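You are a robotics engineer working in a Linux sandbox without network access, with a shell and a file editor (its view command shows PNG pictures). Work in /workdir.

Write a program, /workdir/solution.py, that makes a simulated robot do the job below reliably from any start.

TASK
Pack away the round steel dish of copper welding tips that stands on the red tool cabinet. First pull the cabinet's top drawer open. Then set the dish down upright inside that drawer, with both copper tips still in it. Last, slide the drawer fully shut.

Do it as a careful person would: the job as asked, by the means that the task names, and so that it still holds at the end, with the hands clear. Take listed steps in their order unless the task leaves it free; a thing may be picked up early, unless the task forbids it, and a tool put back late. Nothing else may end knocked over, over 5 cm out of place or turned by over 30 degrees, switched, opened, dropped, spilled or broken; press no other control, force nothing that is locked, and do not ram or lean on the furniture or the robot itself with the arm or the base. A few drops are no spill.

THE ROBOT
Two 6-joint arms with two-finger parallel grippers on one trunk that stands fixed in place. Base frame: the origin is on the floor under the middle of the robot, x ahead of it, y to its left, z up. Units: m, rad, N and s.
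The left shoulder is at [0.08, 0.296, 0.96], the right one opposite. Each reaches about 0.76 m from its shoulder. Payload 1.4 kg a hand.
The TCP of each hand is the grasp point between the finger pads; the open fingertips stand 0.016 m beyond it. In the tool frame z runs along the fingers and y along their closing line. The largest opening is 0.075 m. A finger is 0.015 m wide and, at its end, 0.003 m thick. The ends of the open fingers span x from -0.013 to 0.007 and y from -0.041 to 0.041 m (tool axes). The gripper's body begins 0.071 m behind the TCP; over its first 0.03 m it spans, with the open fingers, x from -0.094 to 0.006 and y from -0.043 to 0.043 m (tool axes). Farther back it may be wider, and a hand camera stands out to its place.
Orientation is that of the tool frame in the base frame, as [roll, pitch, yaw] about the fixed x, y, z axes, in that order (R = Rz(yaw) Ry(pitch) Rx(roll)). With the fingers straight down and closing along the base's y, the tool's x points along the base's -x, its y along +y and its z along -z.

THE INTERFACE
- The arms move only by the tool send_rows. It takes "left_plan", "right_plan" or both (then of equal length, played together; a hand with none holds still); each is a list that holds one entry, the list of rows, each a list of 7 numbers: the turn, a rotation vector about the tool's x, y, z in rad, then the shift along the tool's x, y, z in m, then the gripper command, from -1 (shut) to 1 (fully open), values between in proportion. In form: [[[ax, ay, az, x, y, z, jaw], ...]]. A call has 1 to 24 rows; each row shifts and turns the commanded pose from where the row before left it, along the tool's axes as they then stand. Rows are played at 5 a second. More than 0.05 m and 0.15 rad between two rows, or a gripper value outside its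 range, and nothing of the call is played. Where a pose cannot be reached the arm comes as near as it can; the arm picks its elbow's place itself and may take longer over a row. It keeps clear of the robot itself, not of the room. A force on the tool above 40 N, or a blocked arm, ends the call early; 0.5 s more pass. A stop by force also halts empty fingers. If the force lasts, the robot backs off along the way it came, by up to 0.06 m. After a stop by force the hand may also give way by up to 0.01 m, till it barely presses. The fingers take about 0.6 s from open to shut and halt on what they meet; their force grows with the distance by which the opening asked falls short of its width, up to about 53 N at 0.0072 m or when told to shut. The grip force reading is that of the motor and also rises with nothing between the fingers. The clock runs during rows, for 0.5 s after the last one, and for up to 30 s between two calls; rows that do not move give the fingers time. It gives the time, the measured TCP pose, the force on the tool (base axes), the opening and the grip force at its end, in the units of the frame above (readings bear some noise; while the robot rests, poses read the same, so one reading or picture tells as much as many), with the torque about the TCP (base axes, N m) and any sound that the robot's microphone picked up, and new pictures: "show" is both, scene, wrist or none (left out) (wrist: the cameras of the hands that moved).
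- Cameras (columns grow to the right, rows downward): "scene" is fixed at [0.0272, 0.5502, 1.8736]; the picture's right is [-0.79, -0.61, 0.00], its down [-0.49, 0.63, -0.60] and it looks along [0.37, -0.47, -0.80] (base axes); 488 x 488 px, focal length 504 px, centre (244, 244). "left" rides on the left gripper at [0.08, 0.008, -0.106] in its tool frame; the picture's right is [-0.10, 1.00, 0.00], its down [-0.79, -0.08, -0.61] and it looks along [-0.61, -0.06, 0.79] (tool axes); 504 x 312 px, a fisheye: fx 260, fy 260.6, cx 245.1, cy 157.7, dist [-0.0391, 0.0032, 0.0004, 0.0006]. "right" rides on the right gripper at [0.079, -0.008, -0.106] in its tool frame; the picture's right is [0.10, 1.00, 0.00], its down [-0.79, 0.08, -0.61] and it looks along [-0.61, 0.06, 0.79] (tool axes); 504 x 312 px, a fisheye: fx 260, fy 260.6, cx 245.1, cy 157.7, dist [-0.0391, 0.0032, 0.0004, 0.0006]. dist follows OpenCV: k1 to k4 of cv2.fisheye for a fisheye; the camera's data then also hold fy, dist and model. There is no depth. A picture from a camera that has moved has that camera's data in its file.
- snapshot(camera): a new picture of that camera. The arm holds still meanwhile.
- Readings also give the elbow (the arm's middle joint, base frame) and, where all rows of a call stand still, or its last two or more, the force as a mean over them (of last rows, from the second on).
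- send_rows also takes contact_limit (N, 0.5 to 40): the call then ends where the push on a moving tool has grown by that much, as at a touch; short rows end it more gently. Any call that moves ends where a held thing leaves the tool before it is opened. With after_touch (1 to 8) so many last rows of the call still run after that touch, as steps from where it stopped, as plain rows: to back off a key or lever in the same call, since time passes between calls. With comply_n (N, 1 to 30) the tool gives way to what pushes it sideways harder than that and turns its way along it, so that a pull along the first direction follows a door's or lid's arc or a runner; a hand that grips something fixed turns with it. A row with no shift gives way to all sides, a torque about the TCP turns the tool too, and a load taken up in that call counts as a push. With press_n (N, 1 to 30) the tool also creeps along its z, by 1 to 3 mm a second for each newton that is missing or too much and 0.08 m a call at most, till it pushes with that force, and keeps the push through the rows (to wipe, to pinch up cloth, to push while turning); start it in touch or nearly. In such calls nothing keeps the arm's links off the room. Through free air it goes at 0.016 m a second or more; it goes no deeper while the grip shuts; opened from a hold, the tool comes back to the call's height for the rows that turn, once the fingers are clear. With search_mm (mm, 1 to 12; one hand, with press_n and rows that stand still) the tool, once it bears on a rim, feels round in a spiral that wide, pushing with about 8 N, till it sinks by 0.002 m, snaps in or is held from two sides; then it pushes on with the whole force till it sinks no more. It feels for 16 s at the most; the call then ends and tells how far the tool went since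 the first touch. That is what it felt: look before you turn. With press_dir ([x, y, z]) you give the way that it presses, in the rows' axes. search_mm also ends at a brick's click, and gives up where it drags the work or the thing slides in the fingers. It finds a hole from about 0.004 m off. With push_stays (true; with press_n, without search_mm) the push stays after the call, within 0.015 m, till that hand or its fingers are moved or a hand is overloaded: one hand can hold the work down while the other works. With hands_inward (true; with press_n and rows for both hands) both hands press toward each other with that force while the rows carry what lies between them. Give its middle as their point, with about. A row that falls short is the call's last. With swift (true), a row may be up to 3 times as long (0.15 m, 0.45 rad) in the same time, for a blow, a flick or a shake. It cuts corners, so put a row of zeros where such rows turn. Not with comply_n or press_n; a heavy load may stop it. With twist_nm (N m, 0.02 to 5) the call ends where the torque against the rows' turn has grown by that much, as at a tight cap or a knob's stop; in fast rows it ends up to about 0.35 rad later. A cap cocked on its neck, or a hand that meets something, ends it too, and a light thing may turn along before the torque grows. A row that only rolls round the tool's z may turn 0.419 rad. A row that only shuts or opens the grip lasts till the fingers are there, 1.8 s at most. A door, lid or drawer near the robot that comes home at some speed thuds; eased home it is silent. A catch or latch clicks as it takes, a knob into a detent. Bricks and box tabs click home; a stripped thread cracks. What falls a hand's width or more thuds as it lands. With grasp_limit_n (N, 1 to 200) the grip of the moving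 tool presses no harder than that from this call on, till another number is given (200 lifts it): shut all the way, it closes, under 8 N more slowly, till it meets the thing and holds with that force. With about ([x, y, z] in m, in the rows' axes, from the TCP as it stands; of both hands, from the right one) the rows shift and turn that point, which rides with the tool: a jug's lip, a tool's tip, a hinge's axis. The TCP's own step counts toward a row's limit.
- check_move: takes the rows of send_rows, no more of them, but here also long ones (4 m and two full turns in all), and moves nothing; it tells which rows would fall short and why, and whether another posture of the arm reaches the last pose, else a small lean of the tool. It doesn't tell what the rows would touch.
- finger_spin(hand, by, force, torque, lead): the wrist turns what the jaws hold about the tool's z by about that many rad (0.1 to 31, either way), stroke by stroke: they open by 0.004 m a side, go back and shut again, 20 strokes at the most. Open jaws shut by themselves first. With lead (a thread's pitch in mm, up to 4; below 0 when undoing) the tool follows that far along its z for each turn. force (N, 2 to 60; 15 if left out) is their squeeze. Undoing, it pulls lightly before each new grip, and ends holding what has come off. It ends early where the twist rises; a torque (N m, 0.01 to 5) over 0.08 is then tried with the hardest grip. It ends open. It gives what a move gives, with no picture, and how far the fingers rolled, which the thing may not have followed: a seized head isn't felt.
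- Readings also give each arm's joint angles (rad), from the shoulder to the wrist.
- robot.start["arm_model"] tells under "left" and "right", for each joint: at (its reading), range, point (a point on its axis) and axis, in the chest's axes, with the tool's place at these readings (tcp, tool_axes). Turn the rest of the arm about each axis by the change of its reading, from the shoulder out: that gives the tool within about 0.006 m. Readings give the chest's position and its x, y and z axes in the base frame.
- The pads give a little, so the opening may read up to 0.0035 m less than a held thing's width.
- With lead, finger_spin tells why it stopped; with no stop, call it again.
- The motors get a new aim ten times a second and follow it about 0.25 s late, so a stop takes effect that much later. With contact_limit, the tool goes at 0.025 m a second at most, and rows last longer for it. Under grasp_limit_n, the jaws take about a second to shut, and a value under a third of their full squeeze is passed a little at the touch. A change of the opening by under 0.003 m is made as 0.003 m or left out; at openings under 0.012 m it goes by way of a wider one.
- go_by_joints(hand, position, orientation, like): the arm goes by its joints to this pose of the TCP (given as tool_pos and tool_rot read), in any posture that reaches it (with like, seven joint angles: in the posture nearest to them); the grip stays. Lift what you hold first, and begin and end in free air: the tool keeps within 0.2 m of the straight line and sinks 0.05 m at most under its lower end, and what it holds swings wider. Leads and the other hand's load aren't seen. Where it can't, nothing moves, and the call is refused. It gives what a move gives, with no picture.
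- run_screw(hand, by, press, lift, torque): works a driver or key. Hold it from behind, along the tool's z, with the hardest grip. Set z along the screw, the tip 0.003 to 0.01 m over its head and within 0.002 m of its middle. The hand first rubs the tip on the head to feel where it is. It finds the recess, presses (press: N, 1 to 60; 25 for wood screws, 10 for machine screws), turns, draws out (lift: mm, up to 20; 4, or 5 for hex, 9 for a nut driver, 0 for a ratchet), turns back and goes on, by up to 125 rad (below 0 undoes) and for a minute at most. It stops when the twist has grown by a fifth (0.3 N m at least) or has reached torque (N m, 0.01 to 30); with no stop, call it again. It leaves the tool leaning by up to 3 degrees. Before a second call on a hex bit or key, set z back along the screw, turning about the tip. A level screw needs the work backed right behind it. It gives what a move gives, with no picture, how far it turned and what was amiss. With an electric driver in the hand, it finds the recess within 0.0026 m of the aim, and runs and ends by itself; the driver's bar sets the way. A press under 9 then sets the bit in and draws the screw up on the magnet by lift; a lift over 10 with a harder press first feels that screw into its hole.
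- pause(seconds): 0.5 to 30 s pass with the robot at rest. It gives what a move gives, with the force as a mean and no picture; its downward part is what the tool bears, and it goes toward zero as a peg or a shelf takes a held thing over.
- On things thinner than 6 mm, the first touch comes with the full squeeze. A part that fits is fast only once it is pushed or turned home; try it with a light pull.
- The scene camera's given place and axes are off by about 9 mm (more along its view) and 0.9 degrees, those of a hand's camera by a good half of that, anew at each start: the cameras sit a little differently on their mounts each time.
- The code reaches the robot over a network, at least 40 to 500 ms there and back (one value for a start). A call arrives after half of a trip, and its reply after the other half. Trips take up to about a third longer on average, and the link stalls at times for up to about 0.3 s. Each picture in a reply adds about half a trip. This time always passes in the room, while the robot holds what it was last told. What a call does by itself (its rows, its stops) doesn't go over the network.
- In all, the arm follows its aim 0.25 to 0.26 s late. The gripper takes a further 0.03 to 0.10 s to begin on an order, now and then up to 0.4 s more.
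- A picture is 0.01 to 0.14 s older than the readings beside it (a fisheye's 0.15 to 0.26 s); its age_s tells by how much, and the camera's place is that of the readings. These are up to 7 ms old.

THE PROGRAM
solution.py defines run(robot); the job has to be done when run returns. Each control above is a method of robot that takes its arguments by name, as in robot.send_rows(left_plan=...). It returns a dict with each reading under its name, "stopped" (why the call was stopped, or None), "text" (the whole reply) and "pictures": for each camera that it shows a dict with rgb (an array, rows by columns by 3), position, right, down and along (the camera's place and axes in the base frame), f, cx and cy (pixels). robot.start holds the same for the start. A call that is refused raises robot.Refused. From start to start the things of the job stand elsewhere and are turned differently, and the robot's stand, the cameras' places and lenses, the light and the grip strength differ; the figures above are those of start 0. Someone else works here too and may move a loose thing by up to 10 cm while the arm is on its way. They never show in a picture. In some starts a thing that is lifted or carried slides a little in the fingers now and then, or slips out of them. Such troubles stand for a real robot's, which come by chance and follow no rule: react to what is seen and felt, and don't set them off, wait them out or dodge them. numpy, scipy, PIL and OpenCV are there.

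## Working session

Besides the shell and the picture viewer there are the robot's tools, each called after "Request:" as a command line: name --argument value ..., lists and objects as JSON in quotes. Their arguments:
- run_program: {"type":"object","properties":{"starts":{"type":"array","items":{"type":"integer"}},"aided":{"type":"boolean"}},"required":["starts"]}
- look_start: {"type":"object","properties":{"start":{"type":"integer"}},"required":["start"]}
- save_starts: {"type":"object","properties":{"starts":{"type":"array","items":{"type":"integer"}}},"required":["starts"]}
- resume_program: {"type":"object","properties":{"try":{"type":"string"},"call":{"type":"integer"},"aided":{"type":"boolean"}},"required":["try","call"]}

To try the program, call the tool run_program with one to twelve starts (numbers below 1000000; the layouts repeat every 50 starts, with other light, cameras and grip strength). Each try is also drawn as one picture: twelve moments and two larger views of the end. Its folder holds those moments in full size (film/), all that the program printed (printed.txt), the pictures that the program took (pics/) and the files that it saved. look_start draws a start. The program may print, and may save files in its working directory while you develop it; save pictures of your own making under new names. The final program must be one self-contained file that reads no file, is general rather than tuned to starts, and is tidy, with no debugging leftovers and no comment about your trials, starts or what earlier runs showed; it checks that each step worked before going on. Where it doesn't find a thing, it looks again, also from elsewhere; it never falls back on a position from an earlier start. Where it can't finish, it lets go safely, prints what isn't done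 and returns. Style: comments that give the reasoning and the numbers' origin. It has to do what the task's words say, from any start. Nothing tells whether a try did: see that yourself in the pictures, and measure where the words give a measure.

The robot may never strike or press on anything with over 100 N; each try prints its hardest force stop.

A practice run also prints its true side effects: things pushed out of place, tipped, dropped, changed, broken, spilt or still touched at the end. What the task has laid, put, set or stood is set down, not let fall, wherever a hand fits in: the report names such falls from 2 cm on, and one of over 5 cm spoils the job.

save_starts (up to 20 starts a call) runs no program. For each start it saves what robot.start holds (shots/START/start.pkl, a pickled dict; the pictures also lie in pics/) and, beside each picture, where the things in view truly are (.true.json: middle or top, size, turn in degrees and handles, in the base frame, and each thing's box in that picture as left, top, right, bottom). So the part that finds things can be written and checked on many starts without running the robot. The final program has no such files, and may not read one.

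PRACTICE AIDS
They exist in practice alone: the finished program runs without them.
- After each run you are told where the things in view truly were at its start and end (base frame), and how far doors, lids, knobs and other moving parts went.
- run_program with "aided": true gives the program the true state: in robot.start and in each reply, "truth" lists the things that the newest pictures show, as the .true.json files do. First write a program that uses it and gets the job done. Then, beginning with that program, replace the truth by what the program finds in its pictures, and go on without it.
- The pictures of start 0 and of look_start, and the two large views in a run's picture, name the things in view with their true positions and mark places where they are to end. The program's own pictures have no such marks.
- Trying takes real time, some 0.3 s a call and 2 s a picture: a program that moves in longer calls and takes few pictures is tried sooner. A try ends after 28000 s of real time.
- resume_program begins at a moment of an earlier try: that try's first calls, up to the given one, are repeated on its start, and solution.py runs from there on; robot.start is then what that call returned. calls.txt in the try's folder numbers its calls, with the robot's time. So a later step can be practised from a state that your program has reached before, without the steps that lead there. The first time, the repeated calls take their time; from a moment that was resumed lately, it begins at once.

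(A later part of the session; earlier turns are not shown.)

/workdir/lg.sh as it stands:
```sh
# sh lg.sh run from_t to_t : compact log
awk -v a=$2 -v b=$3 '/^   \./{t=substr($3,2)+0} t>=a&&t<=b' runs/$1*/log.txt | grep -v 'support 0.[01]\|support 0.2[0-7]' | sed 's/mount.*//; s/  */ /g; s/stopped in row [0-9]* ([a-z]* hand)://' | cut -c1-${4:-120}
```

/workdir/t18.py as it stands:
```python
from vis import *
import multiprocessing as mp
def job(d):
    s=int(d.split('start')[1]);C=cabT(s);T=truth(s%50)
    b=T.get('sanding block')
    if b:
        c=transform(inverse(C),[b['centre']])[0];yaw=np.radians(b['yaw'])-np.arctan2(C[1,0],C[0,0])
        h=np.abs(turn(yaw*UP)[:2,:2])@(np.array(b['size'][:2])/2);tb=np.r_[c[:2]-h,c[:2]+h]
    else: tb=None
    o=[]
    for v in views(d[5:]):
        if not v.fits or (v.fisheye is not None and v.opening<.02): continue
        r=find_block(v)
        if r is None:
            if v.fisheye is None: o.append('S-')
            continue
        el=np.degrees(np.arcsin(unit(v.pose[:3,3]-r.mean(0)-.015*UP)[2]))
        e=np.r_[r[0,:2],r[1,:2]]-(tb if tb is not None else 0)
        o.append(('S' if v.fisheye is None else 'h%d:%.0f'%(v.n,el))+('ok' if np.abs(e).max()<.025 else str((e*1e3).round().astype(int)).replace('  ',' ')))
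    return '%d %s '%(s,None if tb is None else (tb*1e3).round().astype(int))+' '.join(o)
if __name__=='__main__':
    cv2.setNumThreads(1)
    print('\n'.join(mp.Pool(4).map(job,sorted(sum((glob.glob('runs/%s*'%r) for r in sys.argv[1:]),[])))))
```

```bash
cd /workdir && cat src/p3_arm.py
```

```text
# ---------------------------------------------------------------------------------------------
# Moving an arm
# ---------------------------------------------------------------------------------------------

# Link sizes and joint ranges, from robot.start["arm_model"]. The six joints are counted as: swing,
# shoulder, elbow (0 = stretched), wrist pitch, wrist yaw (0 = straight) and roll.
SHOULDER_OFFSET, UPPER_ARM, FOREARM, WRIST_LINK = 0.020, 0.264, 0.2522, 0.074
FOREARM_CRANK = 0.2402
WRIST_IN_TOOL = np.array([-0.044, 0, -0.1665])
JOINT_LOW = np.array([-2.58, -1.535, 0, -1.535, -1.535, -2.059])
JOINT_HIGH = np.array([2.58, 2.059, 2.814, 1.535, 1.535, 2.059])


def slack(joints):
    """About how far (m) the tool could be off this posture before a joint meets its limit."""
    elbow = joints[..., 2]
    to_stretched = np.sign(elbow) * (UPPER_ARM + FOREARM) * (1 - np.cos(elbow / 2))
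    to_limit = np.minimum(joints - JOINT_LOW, JOINT_HIGH - joints).min(-1)
    return np.minimum(to_stretched, 0.1 * to_limit)


def straight_path(start, end, count):
    """Poses in `count` equal steps from the start to the end, or to each of a stack of ends."""
    share = np.linspace(0, 1, count + 1)
    twist = np.multiply.outer(share, turn_of(start[:3, :3].T @ end[..., :3, :3]))
    return pose(start[:3, :3] @ turn(twist), start[:3, 3] + np.multiply.outer(share, (end - start)[..., :3, 3]))


def gripper_balls(opening):
    """Balls (x, y, z, radius in tool axes) that cover fingers, gripper body, motor and camera."""
    balls = [[-0.044, 0, -0.130, 0.036], [0.040, 0, -0.125, 0.010], [0.086, 0, -0.113, 0.020]]
    for side in (-1, 1):
        balls += [[x, side * (opening / 2 + y), z, radius] for x, y, z, radius in (
            (-0.003, 0.001, 0.010, 0.006), (-0.008, 0.002, -0.012, 0.009), (-0.010, 0.008, -0.045, 0.017),
            (-0.042, 0.004, -0.046, 0.012))]
        balls += [[x, side * 0.030, -0.086, 0.022] for x in (-0.014, -0.074)]
    return np.array(balls)


class Arm:
    """One arm with its camera. Poses are true ones in the cabinet's frame, as far as known."""

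    def __init__(self, robot, side):
        self.robot, self.side = robot, side
        self.cabinet = pose()           # the base frame stands in till the cabinet is found
        joint_points = np.array(robot.start["arm_model"][side]["point"]) + robot.start["chest position"]
        self.foot = np.r_[joint_points[0, :2], joint_points[1, 2]]
        self.jaw = 1.0
        self.error = np.zeros(6)        # turn and shift from the read pose to the true one
        self.take(robot.start)
        view = View(robot.start["pictures"][side])
        self.given_mount = inverse(self.read) @ view.pose
        self.finger_edges = []
        self.learn_mount(view)

    def take(self, reply):
        self.reply = reply
        rotation = Rotation.from_euler("xyz", reply[f"{self.side}_tool_rot"]).as_matrix()
        self.read = inverse(self.cabinet) @ pose(rotation, reply[f"{self.side}_tool_pos"])
        self.force = np.array(reply[f"{self.side}_contact_force"]) @ self.cabinet[:3, :3]
        self.opening, self.squeeze = reply[f"{self.side}_width"], reply[f"{self.side}_gripper_force"]

    def work_at(self, cabinet):
        self.cabinet = cabinet
        self.take(self.reply)

    @property
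    def tool(self):
        return nudged(self.read, self.error, self.read[:3, 3])

    def joints(self, tool):
        """Closed-form inverse kinematics, elbow up. Out of reach shows as a negative elbow."""
        read = self.cabinet @ pose(turn(-self.error[:3]) @ tool[..., :3, :3], tool[..., :3, 3] - self.error[3:])
        x, z = read[..., :3, 0], read[..., :3, 2]
        wrist = read[..., :3, 3] + read[..., :3, :3] @ WRIST_IN_TOOL - self.foot
        out = unit(wrist * [1, 1, 0])
        link = (np.arctan2((z * out).sum(-1), z[..., 2]) + 0.6) % (2 * np.pi) - 0.6    # from straight up
        far = (wrist * out).sum(-1) - SHOULDER_OFFSET - WRIST_LINK * np.sin(link)
        high = wrist[..., 2] - WRIST_LINK * np.cos(link)
        cosine = (far ** 2 + high ** 2 - UPPER_ARM ** 2 - FOREARM ** 2) / (2 * UPPER_ARM * FOREARM)
        elbow = np.arccos(np.clip(cosine, -1, 1)) - np.arccosh(np.maximum(cosine, 1))
        shoulder = np.arctan2(far, high) - np.arctan2(FOREARM * np.sin(elbow), UPPER_ARM + FOREARM * np.cos(elbow))
        unrolled_x = np.cos(link)[..., None] * out - np.sin(link)[..., None] * UP
        return np.stack([np.arctan2(out[..., 1], out[..., 0]), shoulder, elbow,
                         link - shoulder - elbow - FOREARM_CRANK,
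                         np.arcsin(np.clip((z * np.cross(UP, out)).sum(-1), -1, 1)),
                         np.arctan2((x * np.cross(z, unrolled_x)).sum(-1), (x * unrolled_x).sum(-1))], -1)

    def skeleton(self, joints):
        """For a stack of postures: the tool poses, and centres and radii of balls on the links."""
        swing, shoulder, elbow, pitch, yaw, roll = joints.T[..., None]
        out = (np.cos(swing) * U + np.sin(swing) * V) @ self.cabinet[:3, :3]

        def leaning(angle):
            return np.sin(angle) * out + np.cos(angle) * UP

        link = shoulder + elbow + pitch + FOREARM_CRANK
        start = self.shoulder + SHOULDER_OFFSET * out
        bend = start + UPPER_ARM * leaning(shoulder)
        end = bend + FOREARM * leaning(shoulder + elbow)
        wrist = end + WRIST_LINK * leaning(link)
        unrolled_x = leaning(link + np.pi / 2)
        z = np.cos(yaw) * leaning(link) + np.sin(yaw) * np.cross(UP, out)
        x = np.cos(roll) * unrolled_x + np.sin(roll) * np.cross(z, unrolled_x)
        rotation = np.stack([x, np.cross(z, x), z], -1)
        tool = pose(turn(self.error[:3]) @ rotation, wrist - rotation @ WRIST_IN_TOOL + self.error[3:])
        centres = [(start + bend) / 2, bend, (2 * bend + end) / 3, (bend + 2 * end) / 3, end, wrist,
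                   wrist - 0.06 * unrolled_x]
        return tool, np.stack(centres, 1), np.array([0.045, 0.06, 0.06, 0.05, 0.042, 0.04, 0.04])

    @property
    def shoulder(self):
        return transform(inverse(self.cabinet), [self.foot])[0]

    def balls(self, joints, opening):
        tool, centres, radii = self.skeleton(joints)
        gripper = gripper_balls(opening)
        return np.concatenate([centres, transform(tool, gripper[:, :3])], 1), np.r_[radii, gripper[:, 3]]

    def play(self, path, **options):
        """Make the steps between the path's poses. False if the robot cut them short."""
        steps = inverse(path[:-1]) @ path[1:]
        moves = np.c_[turn_of(steps[:, :3, :3]), steps[:, :3, 3], np.full(len(steps), self.jaw)]
        # The robot shifts along the axes that it reads, not along the true ones.
        read_axes = turn(-self.error[:3]) @ path[:-1, :3, :3]
        moves[:, 3:6] = (np.diff(path[:, :3, 3], axis=0)[:, None] @ read_axes)[:, 0]
        for first in range(0, len(moves), 24):
            self.take(self.robot.send_rows(**{f"{self.side}_plan": [moves[first:first + 24].tolist()]}, **options))
            if self.reply["stopped"] or "out of reach" in self.reply["text"]:
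                return False
        return True

    def wait(self, rows=1, **options):
        return self.play(np.array([self.tool] * (rows + 1)), **options)

    def set_opening(self, opening, **options):
        self.jaw = float(np.clip(2 * opening / FULL_OPENING - 1, -1, 1))
        return self.wait(**options)

    def line(self, target, step=0.015, **options):
        """Go straight to the target, by at most `step` a row (5 rows a second)."""
        move = inverse(self.tool) @ target
        length = max(np.linalg.norm(move[:3, 3]), 0.25 * np.linalg.norm(turn_of(move[:3, :3])))
        return self.play(straight_path(self.tool, target, int(length / step) + 1), **options)

    def settle(self, target, tolerance, step=0.015):
        """Joint friction leaves the tool up to 2 cm short: send what is missing till it is there."""
        for _ in range(6):
            if distance(self.tool, target) < tolerance or np.linalg.norm(self.force) > 22:      # beyond friction
                break
            self.line(target, step)
            if self.reply["stopped"]:
                break
        return distance(self.tool, target) < 2 * tolerance

    def lift(self, height):
        """Rise by the shoulder joint alone, which needs no spare reach and drags nothing along."""
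        for sag in (0.02, 0, 0, 0):     # the arm gives by 2 to 4 cm before a load leaves the ground
            missing = height - self.tool[2, 3]
            if missing > 0.005:
                joints = self.joints(self.tool)
                joints[1] -= (missing + sag) / np.linalg.norm(self.tool[:3, 3] - self.shoulder)
                self.line(self.skeleton(joints[None])[0][0], 0.01)

    def swing(self, postures):
        """Go through the postures joint by joint, at up to 0.035 m and 0.13 rad a row."""
        postures = [self.joints(self.tool), *postures]
        fine = self.skeleton(np.vstack([np.linspace(a, b, 300) for a, b in zip(postures, postures[1:])]))[0]
        steps = inverse(fine[:-1]) @ fine[1:]
        rows = np.r_[0, np.cumsum(np.maximum(np.linalg.norm(steps[:, :3, 3], axis=1) / 0.035,
                                             np.linalg.norm(turn_of(steps[:, :3, :3]), axis=1) / 0.12))]
        return self.play(fine[np.searchsorted(rows, np.linspace(0, rows[-1], int(rows[-1]) + 2))])

    def learn_mount(self, view):
        """The fingers stay put in the picture while the background changes, so pictures add up."""
        self.finger_edges.append(view.edge_directions())
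        self.mount = fit_camera_mount(view, np.mean(self.finger_edges, axis=0), self.given_mount)

    def snapshot(self):
        """A picture from this hand, posed in the cabinet's frame and with the gripper left out."""
        self.wait()         # the picture is up to 0.26 s old: the arm must have been still that long
        view = View(self.robot.snapshot(camera=self.side)["pictures"][self.side])
        if self.opening > FULL_OPENING - 0.001:
            self.learn_mount(view)
        view.pose = self.tool @ self.mount
        hide_gripper(view, self.tool, self.opening)
        return view

    def locate(self, view, opened):
        """Correct the hand's pose by the cabinet's edges in its picture. False if too few show."""
        if fit_to_cabinet(view, opened, self.tool[:3, 3], np.r_[[0.04] * 3, [0.012] * 3], [40, 25, 12, 6, 3]) < 30:
            view.pose = self.tool @ self.mount
            return False
        self.believe(view)
        return True

    def believe(self, view):
        tool = view.pose @ inverse(self.mount)
        self.error = np.r_[turn_of(tool[:3, :3] @ self.read[:3, :3].T), (tool - self.read)[:3, 3]]


# ---------------------------------------------------------------------------------------------
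# Planning
# ---------------------------------------------------------------------------------------------

def box_distance(points, boxes):
    """Distance from each point to the nearest box; negative inside."""
    beyond = np.maximum(boxes[:, 0] - points[..., None, :], points[..., None, :] - boxes[:, 1])
    return (np.linalg.norm(np.maximum(beyond, 0), axis=-1) + np.minimum(beyond.max(-1), 0)).min(-1)


class Room:
    """What the arms have to keep clear of."""

    def __init__(self, cabinet, arms):
        self.cabinet, self.arms = cabinet, arms
        self.opened = 0.0
        self.loose = {}         # boxes round the loose things, by name

    def boxes(self, opened, without):
        width = (-PANEL_HALF_WIDTH, PANEL_HALF_WIDTH)
        out = (FRONT - opened, FRONT)
        boxes = [box((FRONT, BACK), (-0.42, 0.42), (0, MAT_Z)),     # with room for its side handle
                 box((FRONT, FRONT + LIP_WIDTH), (-HALF_WIDTH, HALF_WIDTH), (0, LIP_Z)),
                 box((PULL_FRONT, FRONT), width, (0, PULL_TOP - DRAWER_PITCH)),
                 box(out, width, (PANEL_BOTTOM, DRAWER_FLOOR)),
                 box((FRONT, PANEL_BACK), width, (PANEL_BOTTOM, PANEL_TOP)) - opened * U]
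        for side in (-1, 1):
            boxes += [box(out, (side * DRAWER_HALF_WIDTH, side * PANEL_HALF_WIDTH), (PANEL_BOTTOM, PANEL_TOP)),
                      box((-0.02, 1), (side * 0.47, side * 2), (0, 2))]     # other furniture stands alongside
        named = {"pull": box((PULL_FRONT, FRONT), width, (PULL_BOTTOM, PULL_TOP)) - opened * U, **self.loose}
        return np.array(boxes + [outline for name, outline in named.items() if name != without])

    def gaps(self, arm, joints, opening=FULL_OPENING, opened=None, without=None):
        """For each posture and each ball of the arm, the distance to the nearest other thing."""
        centres, radii = arm.balls(joints, opening)
        gap = np.minimum(box_distance(centres, self.boxes(self.opened if opened is None else opened, without)),
                         box_distance(transform(self.cabinet, centres), np.array([BEAM, MAST])))
        for other in self.arms:
            if other is not arm:
                others, other_radii = other.balls(other.joints(other.tool)[None], FULL_OPENING)
                apart = np.linalg.norm(centres[:, :, None] - others[0], axis=-1) - other_radii
                gap = np.minimum(gap, apart.min(-1) - 0.02)     # either pose may be off
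        return gap - radii

    def strain(self, arm, tools, ease=0.025, **setting):
        """How poor each tool pose is: 0 if `ease` within reach and 4 cm clear of everything, and
        infinite if out of reach or in contact."""
        joints = arm.joints(tools)
        spare = slack(joints)
        cost = np.where(spare > 0.004, 4 * (1 - ramp(spare, 0, ease)) ** 2, np.inf)
        reached = np.isfinite(cost)
        if reached.any():
            gaps = self.gaps(arm, joints[reached], **setting)
            cost[reached] += np.where(gaps.min(1) > 0, ((1 - ramp(gaps, 0, 0.04)) ** 3).sum(1), np.inf)
        return cost

    def way(self, arm, target):
        """Postures for the shortest way to the target that keeps 4 cm from everything, or as much
        as its two ends leave: directly or by one other posture."""
        start, end = arm.joints(arm.tool), arm.joints(target)
        random = np.random.default_rng(0)
        detours = random.normal(size=(400, 6)) * random.uniform(0, 0.6, (400, 1))
        vias = np.clip(start + (end - start) * random.uniform(size=(400, 1)) + detours, JOINT_LOW + 0.15, JOINT_HIGH - 0.15)
        vias[0] = (start + end) / 2
        ways = np.concatenate([np.linspace(start, vias, 16), np.linspace(vias, end, 16)])
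        gaps = np.array([self.gaps(arm, postures).min(1) for postures in ways])
        length = np.linalg.norm(vias - start, axis=1) + np.linalg.norm(end - vias, axis=1)
        best = np.argmin(length * (1 + 5 * (np.maximum(1 - gaps / 0.04, 0) ** 2).mean(0))
                         - 100 * np.minimum(gaps.min(0), 0.04))
        if gaps[:, best].min() < min(0.01, gaps[0, 0], gaps[-1, 0]) - 0.003:
            raise Trouble(f"the {arm.side} arm has no free way")
        return [vias[best], end]

    def travel(self, arm, target):
        """Move an empty hand. A way that grazes a joint's limit is cut short and planned anew."""
        for _ in range(3):
            if arm.swing(self.way(arm, target)):
                return
            if arm.reply["stopped"]:
                raise Trouble(f"the {arm.side} arm met something on its way")
        if distance(arm.tool, target) > 0.03:
            raise Trouble(f"the {arm.side} arm does not get where it is sent")

    def free_travel(self):
        """How far the drawer can come out before its front meets the robot's own beam."""
        pulls = np.arange(0, 0.375, 0.002)
        front = level_grid(FRONT - pulls, np.linspace(-PANEL_HALF_WIDTH, PANEL_HALF_WIDTH, 64), PANEL_BOTTOM)
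        blocked = box_distance(transform(self.cabinet, front), BEAM[None]).min(1) < 0
        return pulls[blocked.argmax()] if blocked.any() else pulls[-1]


def axes_from(fingers, closing):
    closing = unit(closing - fingers * (fingers * closing).sum(-1, keepdims=True))
    return np.stack([np.cross(closing, fingers), closing, fingers], -1)


def wall_grips(azimuth, slant, roll, lean):
    """Tool poses, in the dish's frame, that pinch its wall at that azimuth. `slant` swings the
    fingers along the wall, `lean` lays them flatter than the wall, `roll` picks the camera's side."""
    outward = np.c_[np.cos(azimuth), np.sin(azimuth), 0 * azimuth]
    flare, slant = (WALL_FLARE + lean)[:, None], slant[:, None]
    down = -np.sin(flare) * outward - np.cos(flare) * UP
    normal = np.cos(flare) * outward - np.sin(flare) * UP
    along = np.cross(UP, outward)
    fingers = np.cos(slant) * down + np.sin(slant) * along
    # The pads' middle lies 8 mm beside the TCP; it goes square to the wall, or shutting would twist the dish.
    # The fingertips end just over the copper tips' height; a leaning pinch rides up as it shuts.
    position = 0.068 * outward + 0.008 * roll[:, None] * along + (0.035 - 0.005 * lean[:, None]) * UP
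    return pose(axes_from(fingers, roll[:, None] * normal), position)


def hovering(tool):
    """From a pose on the dish's wall to one where even wide open fingers are clear over its rim."""
    return shifted(backed_off(tool, 0.06), 0.07 * (1 + tool[..., 2, 2, None]) * UP + 0.012 * UP)
```

```bash
cd /workdir && sed -n 1,270p src/p4_job.py
```

```text
# ---------------------------------------------------------------------------------------------
# The job
# ---------------------------------------------------------------------------------------------

LEAST_TRAVEL = 0.185        # of the drawer: its panel, the dish and 1 cm before and behind that
TRAVEL_RANGE = 0.21, 0.27   # the same with 2 to 5 cm
TRAVEL_DOUBT = 0.025        # in where the drawer meets the robot's beam
PULL_GRIP_DEPTH = 0.004     # of the TCP; leaves the fingertips 13 mm short of the drawer's front
PINCH_OPENING = 0.028       # round the dish's wall: wider, and the lower fingertip meets the lip
CARRY_Z = MAT_Z + BLOCK_HEIGHT + 0.003      # of the dish's foot: just over the lip and the block
LEAST_SUPPORT = 0.29        # the dish's edges score 0.33 to 0.7, other things' up to 0.28

# `approach` and `grip` are the tool's poses on the dish before and after the fingers shut. `drag`
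# is None, or the shift that is to bring the dish nearer instead of carrying it.
Pinch = collections.namedtuple("Pinch", "arm approach lean grip drag")


def holds_pull(arm):
    return 0.018 < arm.opening < 0.033      # it is 0.023 high, more if taken askew


def empty(arm):
    return arm.opening < 0.0012


def holds_dish(arm):
    return not empty(arm) and arm.opening < 0.014       # 0.002 on its bare wall, 0.007 over its rolled rim


class Job:
    def __init__(self, robot):
        self.robot = robot
        self.arms = [Arm(robot, side) for side in ("left", "right")]
        self.scene_pose = View(robot.start["pictures"]["scene"]).pose
        self.room = None
        self.puller = None      # the arm that holds the drawer's pull
        self.dish = None        # its pose where it was last seen standing
        self.tips_seen = 0      # in the dish, in that same picture
        self.grip = None        # the pose, in the dish's frame, of the hand that holds it
        self.taken_at = None    # that hand's pose when it took the dish
        self.set_down = False   # whether that hand has stood it in the drawer
        self.drags_left = 3     # after so many the dish is taken from wherever it stands
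        self.shut_reading = 0   # what seen_opening makes of the shut drawer
        self.viewpoints = itertools.cycle([None] + [[0.17, v, MAT_Z] for v in (0, 0.15, -0.15)] + [[-0.08, 0, DRAWER_FLOOR]])

    # --- looking ---

    def scene(self):
        view = View(self.robot.snapshot(camera="scene")["pictures"]["scene"])
        view.pose = self.scene_pose
        return view

    def views_of_room(self):
        """The scene camera's view, then those of the hands, raised and panned from side to side."""
        yield View(self.robot.start["pictures"]["scene"])
        for swing, arm in itertools.product((0, 0.6, -0.6), self.arms):
            arm.swing([[heading, -0.3, 1.15, 1.35, 0, 0] for heading in (arm.joints(arm.tool)[0], swing)])
            yield self.scene()
            yield arm.snapshot()

    def survey(self):
        for view in self.views_of_room():
            cabinet = find_cabinet(view)
            if cabinet is not None:
                break
        else:
            raise Trouble("the red tool cabinet is nowhere to be seen")
        if view.fisheye is None:
            # The camera's own error shifts the beam in the picture, and the nearer cabinet by 0.8 of that.
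            cabinet = shifted(cabinet, -0.8 * beam_offset(view, cabinet) * U)
            self.scene_pose = view.pose
        else:
            self.scene_pose = inverse(cabinet) @ self.scene_pose
            view = self.scene()
        for arm in self.arms:
            arm.work_at(cabinet)
        self.room = Room(cabinet, self.arms)
        self.shut_reading = seen_opening(view)
        self.spot_things(view)

    def spot_things(self, view, looseness=0.2):
        """Search the mat and the open drawer for the block and the standing dish. `looseness`
        scales how far the view's own tilt and height may be off."""
        block = find_block(view)
        if block is not None:
            self.room.loose["block"] = block
        floors = [standing_poses((CLEAR_OF_LIP - 0.012, BACK - 0.05), (-0.29, 0.29), MAT_Z), propped_poses()]
        if self.room.opened > 0.1:
            floors.append(standing_poses((PANEL_BACK + 0.06 - self.room.opened, FRONT), (-0.24, 0.24), DRAWER_FLOOR))
        doubt = [0.02 * looseness, 0.02 * looseness, 0.001, 0.004, 0.004, 0.003 * looseness]
        dish, support = max((fit_dish(view, seek_dish(view, poses), doubt) for poses in floors), key=lambda fit: fit[1])
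        if dish[2, 3] > PANEL_TOP and dish[0, 3] < CLEAR_OF_LIP:
            dish, support = fit_swung_dish(view, dish, dish[:3, 3] + FOOT_RADIUS * U)
        else:
            dish = pose(position=dish[:3, 3])
            if view.fisheye is not None:        # one corner of the cabinet leaves a hand's height in doubt
                ranged, ranged_support = range_dish(view, dish)
                if ranged_support > max(support, LEAST_SUPPORT) + 0.04:
                    view.pose, support = shifted(view.pose, (dish - ranged)[:3, 3]), ranged_support
        self.tips_seen = 0
        if support > LEAST_SUPPORT:
            self.dish = dish
            self.room.loose["dish"] = box((-RIM_RADIUS, RIM_RADIUS), (-RIM_RADIUS, RIM_RADIUS), (0, RIM_Z)) + dish[:3, 3]
        else:
            self.dish = None        # it may be anywhere, so the hands keep over the whole mat
            self.room.loose["dish"] = box((FRONT, BACK), (-HALF_WIDTH, HALF_WIDTH), (MAT_Z, MAT_Z + RIM_Z))

    def look(self, arm):
        view = arm.snapshot()
        self.spot_things(view, 1 if arm.locate(view, self.room.opened) else 3)
        if self.dish is not None:
            arm.believe(view)
            self.tips_seen = count_tips(view, self.dish)

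    def look_at(self, point, side):
        """Point a hand at the point from 0.16 m, which puts it in the clear part of its camera's
        picture. It looks down aslant from about that side: from straight above, steel glares."""
        zenith, azimuth, roll = (np.radians(angles)[:, None] for angles in combinations(
            range(20, 66, 15), range(0, 360, 15), range(0, 360, 30)))
        axes = turn(azimuth * UP) @ turn((np.pi - zenith) * V) @ turn(roll * UP)
        tools = backed_off(pose(axes, point), 0.16)
        costs = []
        for arm in self.arms:
            to_camera = unit((tools @ arm.mount)[:, :3, 3] - point)
            costs.append(self.room.strain(arm, tools) + 5 * (arm is self.puller)
                         + 60 * (to_camera[:, 2] - 0.72) ** 2 - 3 * to_camera @ side)
        if np.isfinite(np.min(costs)):
            arm, best = np.unravel_index(np.argmin(costs), np.shape(costs))
            self.move(self.arms[arm], tools[best])
            self.look(self.arms[arm])

    def find_dish(self):
        """Take the viewpoints in turn, so that one that misleads is not asked twice running."""
        for point in itertools.islice(self.viewpoints, 6):
            if point is None:
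                self.park()
                self.spot_things(self.scene())
            else:
                self.look_at(point, -U)
            if self.dish is not None:
                return
        raise Trouble("the dish is nowhere to be seen standing upright")

    # --- getting about ---

    def move(self, arm, target):
        if arm is self.puller:
            self.leave_pull()
        arm.jaw = 1
        self.room.travel(arm, target)

    def park(self):
        """Fold the free arms up over their shoulders, out of the drawer's way and the scene camera's."""
        watched = level_grid(np.linspace(-0.2, 0.25, 5), np.linspace(-0.2, 0.2, 5), MAT_Z).reshape(-1, 3)
        eye = self.scene_pose[:3, 3]
        for arm in self.arms:
            if arm is self.puller:
                continue
            now = arm.joints(arm.tool)
            postures = np.array([[swing, -0.3, 1.65, 0.8, 0, np.clip(now[5], -1.7, 1.7)] for swing in np.linspace(-1.5, 1.5, 31)])
            centres, radii = arm.balls(postures, FULL_OPENING)
            off_sight = np.linalg.norm(np.cross(centres[:, :, None] - eye, unit(watched - eye)), axis=-1)
            hidden = (off_sight < radii[:, None]).any(1).mean(1)
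            tools = arm.skeleton(postures)[0]
            cost = np.minimum(self.room.strain(arm, tools), 100) + 10 * hidden + 0.3 * np.abs(postures[:, 0] - now[0])
            self.move(arm, tools[cost.argmin()])

    # --- the drawer ---

    def plan_pull(self, goal):
        """The arm and the level grip on the pull with which the whole stroke goes most easily."""
        v, yaw, dip, roll = combinations(np.linspace(-0.24, 0.24, 17), np.radians(np.arange(-30, 31, 10)),
                                         np.radians([0, 8]), [-1, 1])
        fingers = np.c_[np.cos(dip) * np.cos(yaw), np.cos(dip) * np.sin(yaw), -np.sin(dip)]
        grips = pose(axes_from(fingers, roll[:, None] * UP), PULL_GRIP_DEPTH * U + v[:, None] * V + PULL_Z * UP)
        costs = []
        for arm in self.arms:
            cost = 3 * yaw ** 2 + 2 * dip + 4 * v ** 2
            for opened, back in itertools.product(np.linspace(self.room.opened, goal, 3), (0, 0.05)):
                tools = backed_off(shifted(grips, -opened * U), back)
                cost = cost + self.room.strain(arm, tools, opened=opened, without="pull")
            costs.append(cost)
        if not np.isfinite(np.min(costs)):
            raise Trouble("neither hand reaches the drawer's pull over its stroke")
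        arm, best = np.unravel_index(np.argmin(costs), np.shape(costs))
        return self.arms[arm], shifted(grips[best], -self.room.opened * U)

    def take_pull(self, goal):
        arm, grip = self.plan_pull(goal)
        self.move(arm, backed_off(grip, 0.075 if self.room.opened < 0.1 else 0.05))
        for _ in range(3):
            if arm.locate(arm.snapshot(), self.room.opened):
                arm.settle(backed_off(grip, 0.04), 0.006)
                arm.locate(arm.snapshot(), self.room.opened)
                arm.settle(grip, 0.004, step=0.005)
                arm.set_opening(0)
                if holds_pull(arm):
                    self.puller = arm
                    return
                arm.set_opening(FULL_OPENING)
            arm.line(backed_off(grip, 0.05))
        raise Trouble("the fingers do not get hold of the drawer's pull")

    def leave_pull(self):
        arm, self.puller = self.puller, None
        arm.set_opening(FULL_OPENING)
        arm.settle(backed_off(arm.tool, 0.05), 0.008)

    def slide_drawer(self, goal, step, **options):
        arm = self.puller
        shut_at = arm.tool[0, 3] + self.room.opened
        arm.line(shifted(arm.tool, (self.room.opened - goal) * U), step, **options)
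        self.room.opened = shut_at - arm.tool[0, 3]

    def share_error(self, arm):
        """Two thirds of what a hand first finds itself off by is the scene camera's error in
        placing the cabinet, which would mislead the other hand alike."""
        shift = arm.error[3:] * [1, 1, 0] * 2 / 3
        arm.error[3:] -= shift
        self.room.cabinet = self.room.cabinet @ pose(position=-shift)
        for each in self.arms:
            each.work_at(self.room.cabinet)

    def travel_goal(self):
        free = self.room.free_travel()
        if free < LEAST_TRAVEL - TRAVEL_DOUBT:
            raise Trouble(f"the robot's own beam lets the drawer out by {free:.2f} m only, too little for the dish")
        return np.clip(free - TRAVEL_DOUBT, *TRAVEL_RANGE)

    def open_drawer(self):
        self.survey()
        self.park()
        for attempt in range(3):
            self.take_pull(self.travel_goal())
            if attempt == 0:
                self.share_error(self.puller)
            goal = self.travel_goal()
            self.slide_drawer(min(goal, self.room.free_travel() - TRAVEL_DOUBT) - 0.02, 0.01)
            self.slide_drawer(goal, 0.003, contact_limit=15)
            if not holds_pull(self.puller):
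                self.room.opened = seen_opening(self.scene()) - self.shut_reading
                self.leave_pull()
            if self.room.opened > LEAST_TRAVEL:
                return
            if self.puller:
                self.leave_pull()
        raise Trouble("the drawer does not come out far enough")

    def shut_drawer(self):
        for _ in range(3):
            self.park()
            if self.puller is None:
                self.take_pull(0)
            if self.room.opened > 0.02:
                self.slide_drawer(0.015, 0.01)
            self.slide_drawer(-0.015, 0.0015, contact_limit=15)
            clicked = "click" in self.puller.reply["text"]
            self.leave_pull()
            self.park()
            self.room.opened = seen_opening(self.scene()) - self.shut_reading
            if self.room.opened < (0.008 if clicked else 0.003):
                return
        raise Trouble("the drawer does not go home")

    # --- the dish ---

    def plan_set_down(self, arm, grip, lifted):
        """The cost and the dish pose of the easiest place in the drawer, coming from that tool pose."""
        v, yaw = combinations(np.linspace(-0.16, 0.16, 9), np.radians(np.arange(0, 360, 10)))
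        middle = (PANEL_BACK - self.room.opened + FRONT) / 2
```

```bash
cd /workdir && sed -n 271,510p src/p4_job.py; cat src/p9_debug.py
```

```text
        dishes = pose(turn(yaw[:, None] * UP), middle * U + v[:, None] * V + DRAWER_FLOOR * UP)
        tools = dishes @ grip
        above = shifted(tools, (CARRY_Z - DRAWER_FLOOR) * UP)
        on_the_way = arm.joints(straight_path(lifted, above, 6))
        cost = (2 * self.room.strain(arm, tools, opening=0.02, without="dish")
                + self.room.strain(arm, backed_off(tools, 0.04), opening=0.02, without="dish")
                + self.room.strain(arm, above, opening=0, without="dish")
                + 10 * ((1 - ramp(slack(on_the_way[1:]), -0.02, 0.012)) ** 2).sum(0)
                + 0.3 * ((on_the_way[-1] - on_the_way[0])[:, 4:] ** 2).sum(1) + 3 * v ** 2)
        return cost.min(), dishes[cost.argmin()]

    def plan_drag(self, arm):
        """A short shift along the mat, clear of the lip and the block, that brings the dish nearer
        to the arm; None if there is no room for one."""
        start = self.dish[:3, 3]
        ends = level_grid(np.arange(CLEAR_OF_LIP + 0.012, 0.3, 0.01), np.arange(-0.24, 0.245, 0.005), start[2]).reshape(-1, 3)
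        length = np.linalg.norm(ends - start, axis=1)
        gain = np.linalg.norm(start - arm.shoulder) - np.linalg.norm(ends - arm.shoulder, axis=1) - 3 * length ** 2
        if "block" in self.room.loose:
            gaps = box_distance(np.linspace(start, ends, 10), self.room.loose["block"][None])
            gain[gaps.min(0) < np.minimum(RIM_RADIUS + 0.025, gaps[0])] = 0
        else:
            gain[length > 0.05] = 0
        return ends[gain.argmax()] - start if gain.max() > 0.02 else None

    def plan_pick(self, arms, ease):
        """The pinch that serves best, or None if the dish is out of reach.

        Slant and lean both add reach. Slant weakens the hold. Lean tilts the dish once the fingers
        are shut, and from 15 degrees on the tips slide about: then it is better dragged nearer first."""
        azimuth, slant, roll, lean = combinations(np.radians(np.arange(0, 360, 7.5)), np.radians(np.arange(-36, 37, 6)),
                                                  [-1, 1], np.radians(np.arange(0, 46, 3)))
        grips = wall_grips(azimuth, slant, roll, 0 * lean)
        plans = []
        for arm, dragging in itertools.product(arms, (False, True)):
            drag = self.plan_drag(arm) if dragging and self.drags_left else None
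            if dragging and drag is None:
                continue
            # A drag holds best with the bowl's lower corner on the outer pad, which takes 6 mm more depth.
            approaches = backed_off(wall_grips(azimuth, slant, roll, lean), -0.006 * dragging)
            tools = self.dish @ approaches
            looking_down = unit((backed_off(approaches, 0.035) @ arm.mount)[:, :3, 3] - RIM_Z * UP)[:, 2]
            cost = (self.room.strain(arm, tools, ease, opening=PINCH_OPENING, without="dish")
                    + 6 * slant ** 2 + (2.7 + 2 * lean ** 2 if dragging else 5 * lean + 40 * lean ** 2)
                    + 3 * (1 - ramp(looking_down, 0.15, 0.35)) + (arm is self.puller)
                    + 0.1 * np.abs(arm.joints(tools) - arm.joints(arm.tool))[:, 4:].sum(1))
            possible = np.isfinite(cost)
            cost[possible] += self.room.strain(arm, hovering(tools[possible]), ease, without="dish") / 2
            if dragging:
                ends = shifted(tools[possible], drag + 0.01 * UP)
                cost[possible] += self.room.strain(arm, ends, ease, opening=0.02, without="dish") / 2
            for side in (-1, 1):
                for best in np.argsort(np.where(roll == side, cost, np.inf))[:3 if dragging else 12]:
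                    lifted = shifted(tools[best], (CARRY_Z - MAT_Z) * UP)
                    plans.append((cost[best] + self.plan_set_down(arm, grips[best], lifted)[0],
                                  Pinch(arm, approaches[best], lean[best], grips[best], drag)))
        total, pinch = min(plans, key=lambda plan: plan[0])
        return pinch if np.isfinite(total) else None

    def dish_stays(self, arm, allowed):
        expected = self.dish
        self.look(arm)
        return self.dish is not None and distance(self.dish, expected) < allowed

    def close_in(self, pinch, ease):
        """Bring the open fingers astride the dish's wall, looking anew at each stage. Gives the
        pinch as it has turned out, or None if the dish has been moved meanwhile or is missed."""
        arm = pinch.arm
        self.move(arm, hovering(self.dish @ pinch.approach))
        # Only after this look is the hand's true reach known.
        pinch = self.plan_pick([arm], ease) if self.dish_stays(arm, 0.05) else None
        if pinch is None:
            return None
        self.move(arm, hovering(self.dish @ pinch.approach))
        for gap, tolerance in ((0.035, 0.005), (0, 0.003)):
            if not self.dish_stays(arm, 0.02):
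                return None
            arm.set_opening(PINCH_OPENING)
            if not arm.settle(backed_off(self.dish @ pinch.approach, gap), tolerance, step=0.008):
                return None
        return pinch

    def drag_dish(self, pinch):
        """Halt the fingers as soon as both bear on the wall. The dish then wedges between them by
        its own weight and comes along level, just over the mat."""
        arm = pinch.arm
        # The wall, 31 mm high, lies askew between the fingers. The dish gives way at 2 N, so the touch
        # may go unfelt: the opening asked for is only just under that width.
        arm.set_opening(0.029 * pinch.lean, grasp_limit_n=2)
        arm.set_opening(arm.opening - 0.0005, grasp_limit_n=200)
        # Lifted, the dish droops by about 5 degrees in the soft pads: the hand leans by that meanwhile.
        start, height = arm.tool, arm.tool[2, 3]
        lean = np.radians(5) * unit(np.cross(UP, (start - self.dish)[:3, 3]))
        leaning = pose(turn(lean) @ start[:3, :3], start[:3, 3])
        arm.line(leaning, 0.005)
        arm.lift(height + 0.01)
        arm.settle(shifted(leaning, pinch.drag + 0.01 * UP), 0.008, step=0.008)
        arm.line(pose(turn(-lean) @ arm.tool[:3, :3], [*arm.tool[:2, 3], height - 0.005]), 0.005)
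        self.touch_down(arm, height)
        self.drags_left -= 1

    def take_dish(self, pinch):
        arm, self.grip = pinch.arm, pinch.grip
        arm.set_opening(0, grasp_limit_n=7.9)       # under 8 N the fingers close too slowly to jolt the tips
        arm.set_opening(0, grasp_limit_n=46)
        self.taken_at = arm.tool
        return holds_dish(arm)

    def watch_grip(self, arm):
        """Measure anew how the hand sits on the dish and where the hand is. False if no dish
        is felt and seen in it."""
        if not holds_dish(arm):
            return False
        view = arm.snapshot()
        dish, support = fit_swung_dish(view, arm.tool @ inverse(self.grip), arm.tool[:3, 3])
        if support < LEAST_SUPPORT:
            return False
        self.grip = inverse(dish) @ arm.tool
        view.hide(transform(dish, ring(RIM_RADIUS, RIM_Z, 24)[0]), 4)
        arm.locate(view, self.room.opened)
        return True

    def hold_dish_at(self, arm, place):
        """Bring the dish there, once more if it slides askew in the fingers. False if that fails."""
        for _ in range(3):
            arm.line(place @ self.grip)
            arrived = holds_dish(arm) and arm.settle(place @ self.grip, 0.008)
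            if not self.watch_grip(arm):
                return False
            if arrived and tilt(arm.tool @ inverse(self.grip)) < np.radians(5):
                break
        return arrived

    def carry_dish(self, arm):
        """Lift the dish, carry it low and level, and stand it in the drawer. False if that fails."""
        arm.lift(CARRY_Z + self.grip[2, 3])
        if not self.watch_grip(arm) or self.grip[2, 3] > RIM_Z + 0.01:      # only 6 mm of finger on the wall
            return False
        cost, place = self.plan_set_down(arm, self.grip, arm.tool)
        stops = (shifted(place, height * UP) for height in (CARRY_Z - DRAWER_FLOOR, 0.08, 0.02))
        if not (np.isfinite(cost) and all(self.hold_dish_at(arm, stop) for stop in stops)):
            return False
        self.touch_down(arm, (place @ self.grip)[2, 3])
        return True

    def put_dish_back(self, arm):
        if holds_dish(arm):
            arm.lift(CARRY_Z + self.grip[2, 3])
            arm.settle(shifted(self.taken_at, 0.02 * UP), 0.008)
            if distance(arm.tool, self.taken_at) > 0.06:
                raise Trouble("the hand keeps hold of the dish, as it gets to no place to stand it on")
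            self.touch_down(arm, self.taken_at[2, 3])

    @staticmethod
    def touch_down(arm, height):
        """Sink in small steps till the hand is just under that height or the dish holds it up."""
        aim = arm.tool[2, 3]
        while arm.tool[2, 3] > height - 0.003 and arm.tool[2, 3] - aim < 0.025 and arm.force[2] < 10 and not empty(arm):
            step = max((arm.tool[2, 3] - height) / 2, 0.004)
            arm.line(shifted(arm.tool, -step * UP), 0.005)
            aim -= step

    @staticmethod
    def leave_dish(arm):
        arm.set_opening(PINCH_OPENING)
        arm.settle(hovering(arm.tool), 0.012)
        arm.set_opening(FULL_OPENING, grasp_limit_n=200)

    def stow_dish(self):
        for attempt in range(8):
            if self.dish is None or attempt == 0:
                self.find_dish()
            if self.dish[2, 3] < PANEL_TOP:
                self.check_tips()
                return
            ease = 0.012 + 0.005 * attempt      # a miss may have been for want of reach
            pinch = self.plan_pick(self.arms, ease)
            if pinch is None:
                self.dish = None                # something else may have been taken for it
                continue
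            if attempt == 0 and pinch.drag is not None and "block" not in self.room.loose:
                self.look_at(self.dish[:3, 3] + 0.15 * unit(pinch.drag), -U)      # it may lie in the way
                continue
            arm, pinch = pinch.arm, self.close_in(pinch, ease)
            if pinch and pinch.drag is not None:
                self.drag_dish(pinch)
            elif pinch and self.take_dish(pinch):
                self.set_down = self.carry_dish(arm)
                if not self.set_down:
                    self.put_dish_back(arm)
            if arm.jaw < 1:
                self.leave_dish(arm)
                self.look(arm)
        raise Trouble("the dish stands out of reach or keeps getting away")

    def check_tips(self):
        """Glare or the near wall can hide a tip, so look from other sides before giving it up."""
        place = self.dish[:3, 3]
        for side in (U, -V, V):
            if self.tips_seen < 2:
                self.look_at(place, side)
        if self.tips_seen < 2:
            raise Trouble("fewer than two copper tips show in the dish")

    def let_go(self):
        """Leave everything standing safely, with the hands clear."""
        for arm in self.arms:
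            if arm is self.puller:
                self.leave_pull()
            elif arm.jaw < 1:
                self.put_dish_back(arm)
                self.leave_dish(arm)


def run(robot):
    job = Job(robot)
    steps = [("pull the top drawer open", job.open_drawer),
             ("set the dish down in it with both tips", job.stow_dish),
             ("slide the drawer shut", job.shut_drawer)]
    for number, (_, step) in enumerate(steps):
        try:
            step()
        except (Trouble, robot.Refused) as trouble:
            print(f"Not done: {'; '.join(name for name, _ in steps[number:])} ({trouble}).")
            try:
                job.let_go()
            except (Trouble, robot.Refused) as further:
                print(f"The hands are not clear: {further}.")
            return
    if job.set_down:
        print("Done: the dish stands in the shut top drawer with both tips in it.")
    else:
        print("Not done: set the dish down. It slipped from the fingers and fell into the drawer, "
              "where it stands upright with both tips in it; the drawer is shut.")


# ======== debug tail (development only) ========
import pickle as _pk, functools as _ft
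np.set_printoptions(precision=1, suppress=True, linewidth=220)
_V=[]
def _mm(x): return np.round(np.asarray(x)*1e3).astype(int)
def _wrap(owner,name,after):
    f=getattr(owner,name) if owner else globals()[name]
    @_ft.wraps(f)
    def g(*a,**k):
        r=f(*a,**k);after(r,*a,**k);return r
    if owner: setattr(owner,name,g)
    else: globals()[name]=g
def _play(r,a,path,**k):
    print('   . %s t%.0f'%(a.side[0],a.reply['time']),'d',_mm((path[-1]-path[0])[:3,3]),'at',_mm(a.tool[:3,3]),'F',np.round(a.force).astype(int),'w%.1f g%.0f'%(a.opening*1e3,a.reply[a.side+'_gripper_force']),'sl',_mm(slack(a.joints(a.tool))),[l.replace(" hand out of reach, approached as far as the arm can"," SHORT")[:110] for l in a.reply['text'].split('\n') if not l.startswith(('left_','right_','left j','right j','chest','time','stops so'))] or '')
_wrap(Arm,'play',_play)
def _vi(r,v,p): v.n=len(_V);v.pic=p;v.fits=[];v.op=None;v.truth=_T[0];_V.append(v)
_T=[None]
_wrap(View,'__init__',_vi)
def _fc(r,v,op,*a): v.op=op;v.agree=r
_wrap(None,'fit_to_cabinet',_fc)
def _sn(v,a): v.side=a.side;v.mount=a.mount;v.read=a.read;v.pose0=v.pose;v.opening=a.opening;v.err=a.error
_wrap(Arm,'snapshot',_sn)
_wrap(Arm,'locate',lambda r,a,v,op,*x,**k:print('locate #%d'%v.n,a.side,r,v.agree,'rot',np.degrees(a.error[:3]),'pos',_mm(a.error[3:]),'mount',(a.mount-a.given_mount)[:3,3]*1e3))
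def _fd(r,v,g,*a,**k): v.fits.append(r);print('fit_dish #%d'%v.n,_mm(r[0][:3,3]),'tilt',np.degrees(r[0][:2,2]),'support %.2f'%r[1])
_wrap(None,'fit_dish',_fd)
def _gs(g):
    o=unit(g[:3,3]*[1,1,0]);y=g[:3,1]*np.sign(g[:3,1]@o);t=np.cross(UP,o)
    return 'r%.1f z%.1f az%.0f flare%.1f twist%.1f slant%.1f roll%d'%(g[:3,3]@o*1e3,g[2,3]*1e3,np.degrees(np.arctan2(o[1],o[0])),-np.degrees(np.arcsin(y[2])),np.degrees(np.arcsin(y@t)),np.degrees(np.arcsin(g[:3,2]@t)),np.sign(g[:3,1]@o))
_wrap(Job,'plan_pick',lambda r,*a,**k:print('plan_pick',r and (r[0].side,_gs(r[1]),'' if r.drag is None else 'DRAG%s'%_mm(r.drag[:2]))))
_wrap(Job,'watch_grip',lambda r,j,*a,**k:print('held',_gs(j.grip) if r else 'NOTHING'))
def _so(r,a,*x,**k):
    if _T[0] and k.get('grasp_limit_n') in (2,46): a.robot.snapshot(camera=a.side)
_wrap(Arm,'set_opening',_so)
def _li(r,a,h):
    if _T[0]: a.robot.snapshot(camera=a.side)
_wrap(Arm,'lift',_li)
def _td(r,a,h):
    if _T[0]: _T[0]=['x'];print('RELEASE');a.robot.snapshot(camera=a.side)
_wrap(Job,'touch_down',_td);Job.touch_down=staticmethod(Job.touch_down)
_wrap(Job,'plan_pull',lambda r,j,g:print('plan_pull',g,r[0].side,_mm(r[1][:3,3]),'z',r[1][:3,2]*100,'y',r[1][2,1].round()))
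_wrap(Job,'slide_drawer',lambda r,j,*g,**k:print('slid',g,r,round(j.room.opened,4)))
_wrap(None,'seen_opening',lambda r,v:print('seen_opening #%d %.3f'%(v.n,r)))
_wrap(None,'count_tips',lambda r,v,d:print('tips#%d:%d'%(v.n,r)))
_run=run
class _Spy:
    def __init__(s,r): s.r=r;s.start=r.start;s.Refused=r.Refused;s.C=None;s.tr(r.start)
    def __getattr__(s,n): return getattr(s.r,n)
    def snapshot(s,**k): o=s.r.snapshot(**k);s.tr(o);return o
    def tr(s,o):
        t=o.get('truth')
        if not t: return
        t=t['things'] if isinstance(t,dict) else t;out=[]
        for x in t:
            if x['name']=='top tool cabinet drawer':
                out.append('open %.4f'%x['now'])
                if s.C is None: a=unit(-np.array(x['axis']));s.C=pose(np.c_[a,np.cross(UP,a),UP],np.array(x['handles'][0])*[1,1,0])
        for x in t:
            if x['name'] in('steel parts dish','new contact tip'): out.append('%s %s %s'%(x['name'][-4:],_mm(transform(inverse(s.C),[x['centre']])[0]),x['tilt']))
        if out!=_T[0]: print('TRUTH',*out)
        _T[0]=out
def run(robot):
    import builtins;f=open('log.txt','w')
    def p(*a):
        builtins.print(*a,file=f,flush=True)
        if str(a[0]).startswith(('Done','Not','Could')): builtins.print(*a)
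    globals()['print']=p
    try: _run(_Spy(robot))
    finally: _pk.dump([{k:(x.astype(np.uint8) if k=='usable' else x) for k,x in v.__dict__.items() if k!='rgb'} for v in _V],open('views.pkl','wb'))
```

```bash
cd /workdir && sh lg.sh 053_start313 52 66; echo ----; python3 t18.py 053 2>&1 | tail -30
```

```text
 . l t53 d [0 0 0] at [ 150 39 1011] F [-1 3 1] w28.3 g0 sl 36 
 . l t54 d [ 12 -29 -22] at [162 9 986] F [-6 11 -2] w28.3 g0 sl 14 
 . l t56 d [0 0 0] at [163 9 987] F [-1 5 0] w18.7 g3 sl 13 
TRUTH open 0.2689 dish [187 -51 983] 3 tip [187 -32 979] 3 tip [186 -71 979] 3
 . l t57 d [0 0 0] at [163 9 987] F [-2 5 0] w18.7 g3 sl 13 
 . l t58 d [0 0 0] at [166 12 984] F [-1 1 0] w18.0 g6 sl 22 [' the held thing left the tool; the commanded pose is now 
 . l t60 d [-1 2 32] at [165 13 986] F [ 1 -3 -4] w18.0 g6 sl 22 
 . l t61 d [ 0 1 11] at [162 17 987] F [ 3 -7 -3] w18.2 g7 sl 23 
 . l t62 d [0 1 9] at [161 17 990] F [ 3 -6 -3] w19.2 g8 sl 24 
 . l t63 d [0 0 7] at [161 19 990] F [ 3 -3 -5] w19.2 g7 sl 24 
TRUTH open 0.2691 dish [181 -47 981] 0 tip [175 -15 977] 0 tip [168 -54 978] 60
----
252 [ 86 168 196 230] Sok Sok
301 None S[ 88 172 188 230] S[ 88 172 188 230] h7:19[ 91 170 196 232] h8:19[ 90 176 200 240] h10:16[ 91 173 196 228]
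309 [ 86 168 196 230] S- S-
313 [ 87 169 197 231] Sok Sok h12:85ok
314 [ 86 168 196 230] Sok Sok
323 [ 86 168 196 230] Sok Sok
```

```bash
cd /workdir && ls runs/053_start313*; sh lg.sh 053_start313 57 100 330 | cut -c1-330; sed -n 1,200p runs/053_start313*/calls.txt | grep -n -i "left the\|slip\|thud" | head
```

```text
calls.txt
film
film.png
log.txt
pics
printed.txt
solution.py
views.pkl
 . l t57 d [0 0 0] at [163 9 987] F [-2 5 0] w18.7 g3 sl 13 
 . l t58 d [0 0 0] at [166 12 984] F [-1 1 0] w18.0 g6 sl 22 [' the held thing left the tool; the commanded pose is now the measured one']
 . l t60 d [-1 2 32] at [165 13 986] F [ 1 -3 -4] w18.0 g6 sl 22 
 . l t61 d [ 0 1 11] at [162 17 987] F [ 3 -7 -3] w18.2 g7 sl 23 
 . l t62 d [0 1 9] at [161 17 990] F [ 3 -6 -3] w19.2 g8 sl 24 
 . l t63 d [0 0 7] at [161 19 990] F [ 3 -3 -5] w19.2 g7 sl 24 
TRUTH open 0.2691 dish [181 -47 981] 0 tip [175 -15 977] 0 tip [168 -54 978] 60
 . l t68 d [-82 101 7] at [ 76 125 988] F [ 4 -9 -3] w19.2 g8 sl 58 
 . l t68 d [ 2 -4 9] at [ 77 124 992] F [ 1 -2 -5] w19.2 g7 sl 58 
 . l t70 d [ 0 0 -10] at [ 78 123 999] F [-1 4 -4] w19.2 g7 sl 58 
 . l t71 d [ 0 0 -6] at [ 78 122 994] F [-2 5 -2] w19.2 g8 sl 58 
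 . l t72 d [ 0 0 -4] at [ 78 122 994] F [ 0 0 -1] w19.2 g8 sl 58 
 . l t73 d [ 0 0 -4] at [ 78 121 990] F [ 1 0 -1] w19.2 g7 sl 58 
 . l t74 d [ 0 0 -4] at [ 79 121 986] F [0 0 0] w19.2 g7 sl 58 
 . l t75 d [ 0 0 -4] at [ 78 120 986] F [ 1 -1 1] w19.2 g7 sl 58 
 . l t76 d [ 0 0 -4] at [ 79 119 985] F [0 0 2] w19.2 g7 sl 58 
 . l t76 d [ 0 0 -4] at [ 80 118 985] F [ 1 -2 1] w19.2 g7 sl 58 
 . l t77 d [ 0 0 -4] at [ 81 119 984] F [-1 2 2] w19.2 g7 sl 58 
 . l t78 d [ 0 0 -4] at [ 82 117 984] F [0 1 3] w19.2 g8 sl 58 
 . l t79 d [ 0 0 -4] at [ 82 116 984] F [-1 1 4] w19.2 g8 sl 58 
RELEASE
TRUTH open 0.2692 dish [100 47 985] 5 tip [ 95 78 978] 5 tip [ 88 40 981] 63
 . l t80 d [0 0 0] at [ 83 113 989] F [0 1 0] w28.3 g0 sl 58 
 . l t82 d [-26 45 77] at [ 59 154 1065] F [ 3 -3 -2] w28.1 g0 sl 58 
 . l t84 d [0 0 0] at [ 59 154 1064] F [ 3 -3 1] w74.9 g0 sl 58 
 . l t84 d [0 0 0] at [ 59 154 1064] F [ 2 -3 0] w74.9 g0 sl 58 
TRUTH open 0.2692 dish [102 45 981] 0 tip [ 97 74 977] 0 tip [ 90 37 977] 60
locate #10 left True 107 rot [4.4 0.5 0.6] pos [ -3 0 -15] 
fit_dish #10 [101 52 962] tilt [-0.1 1.2] support 0.48
fit_dish #10 [101 55 964] tilt [-0.1 0.7] support 0.49
tips#10:2
plan_pick ('left', 'r68.5 z34.5 az91 flare24.0 twist6.1 slant-14.7 roll-1', '')
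 . l t90 d [ 29 -12 5] at [ 81 145 1074] F [-5 11 -7] w74.9 g0 sl 12 
 . l t90 d [0 0 0] at [ 81 145 1074] F [-4 7 -5] w74.9 g0 sl 13 
locate #11 left True 138 rot [3.3 0.9 0.2] pos [ -9 2 -16] 
fit_dish #11 [101 55 961] tilt [0. 0.4] support 0.73
fit_dish #11 [101 55 961] tilt [0. 0.4] support 0.73
tips#11:1
plan_pick ('left', 'r68.5 z34.5 az91 flare24.0 twist6.1 slant-20.6 roll-1', '')
 . l t94 d [ 4 -3 -5] at [ 80 146 1072] F [-2 7 -3] w74.9 g0 sl 14 
 . l t95 d [0 0 0] at [ 80 146 1072] F [-1 3 -1] w74.9 g0 sl 14 
locate #12 left True 149 rot [3.1 1. 0.6] pos [ -7 5 -18] 
fit_dish #12 [100 57 961] tilt [0.3 0.6] support 0.72
fit_dish #12 [100 57 961] tilt [0.2 0.6] support 0.73
tips#12:0
 . l t98 d [0 0 0] at [ 83 146 1066] F [ 1 -2 3] w27.6 g0 sl 14 
 . l t100 d [ 4 -9 -40] at [ 89 136 1023] F [ 2 -4 2] w27.6 g0 sl 23 
```

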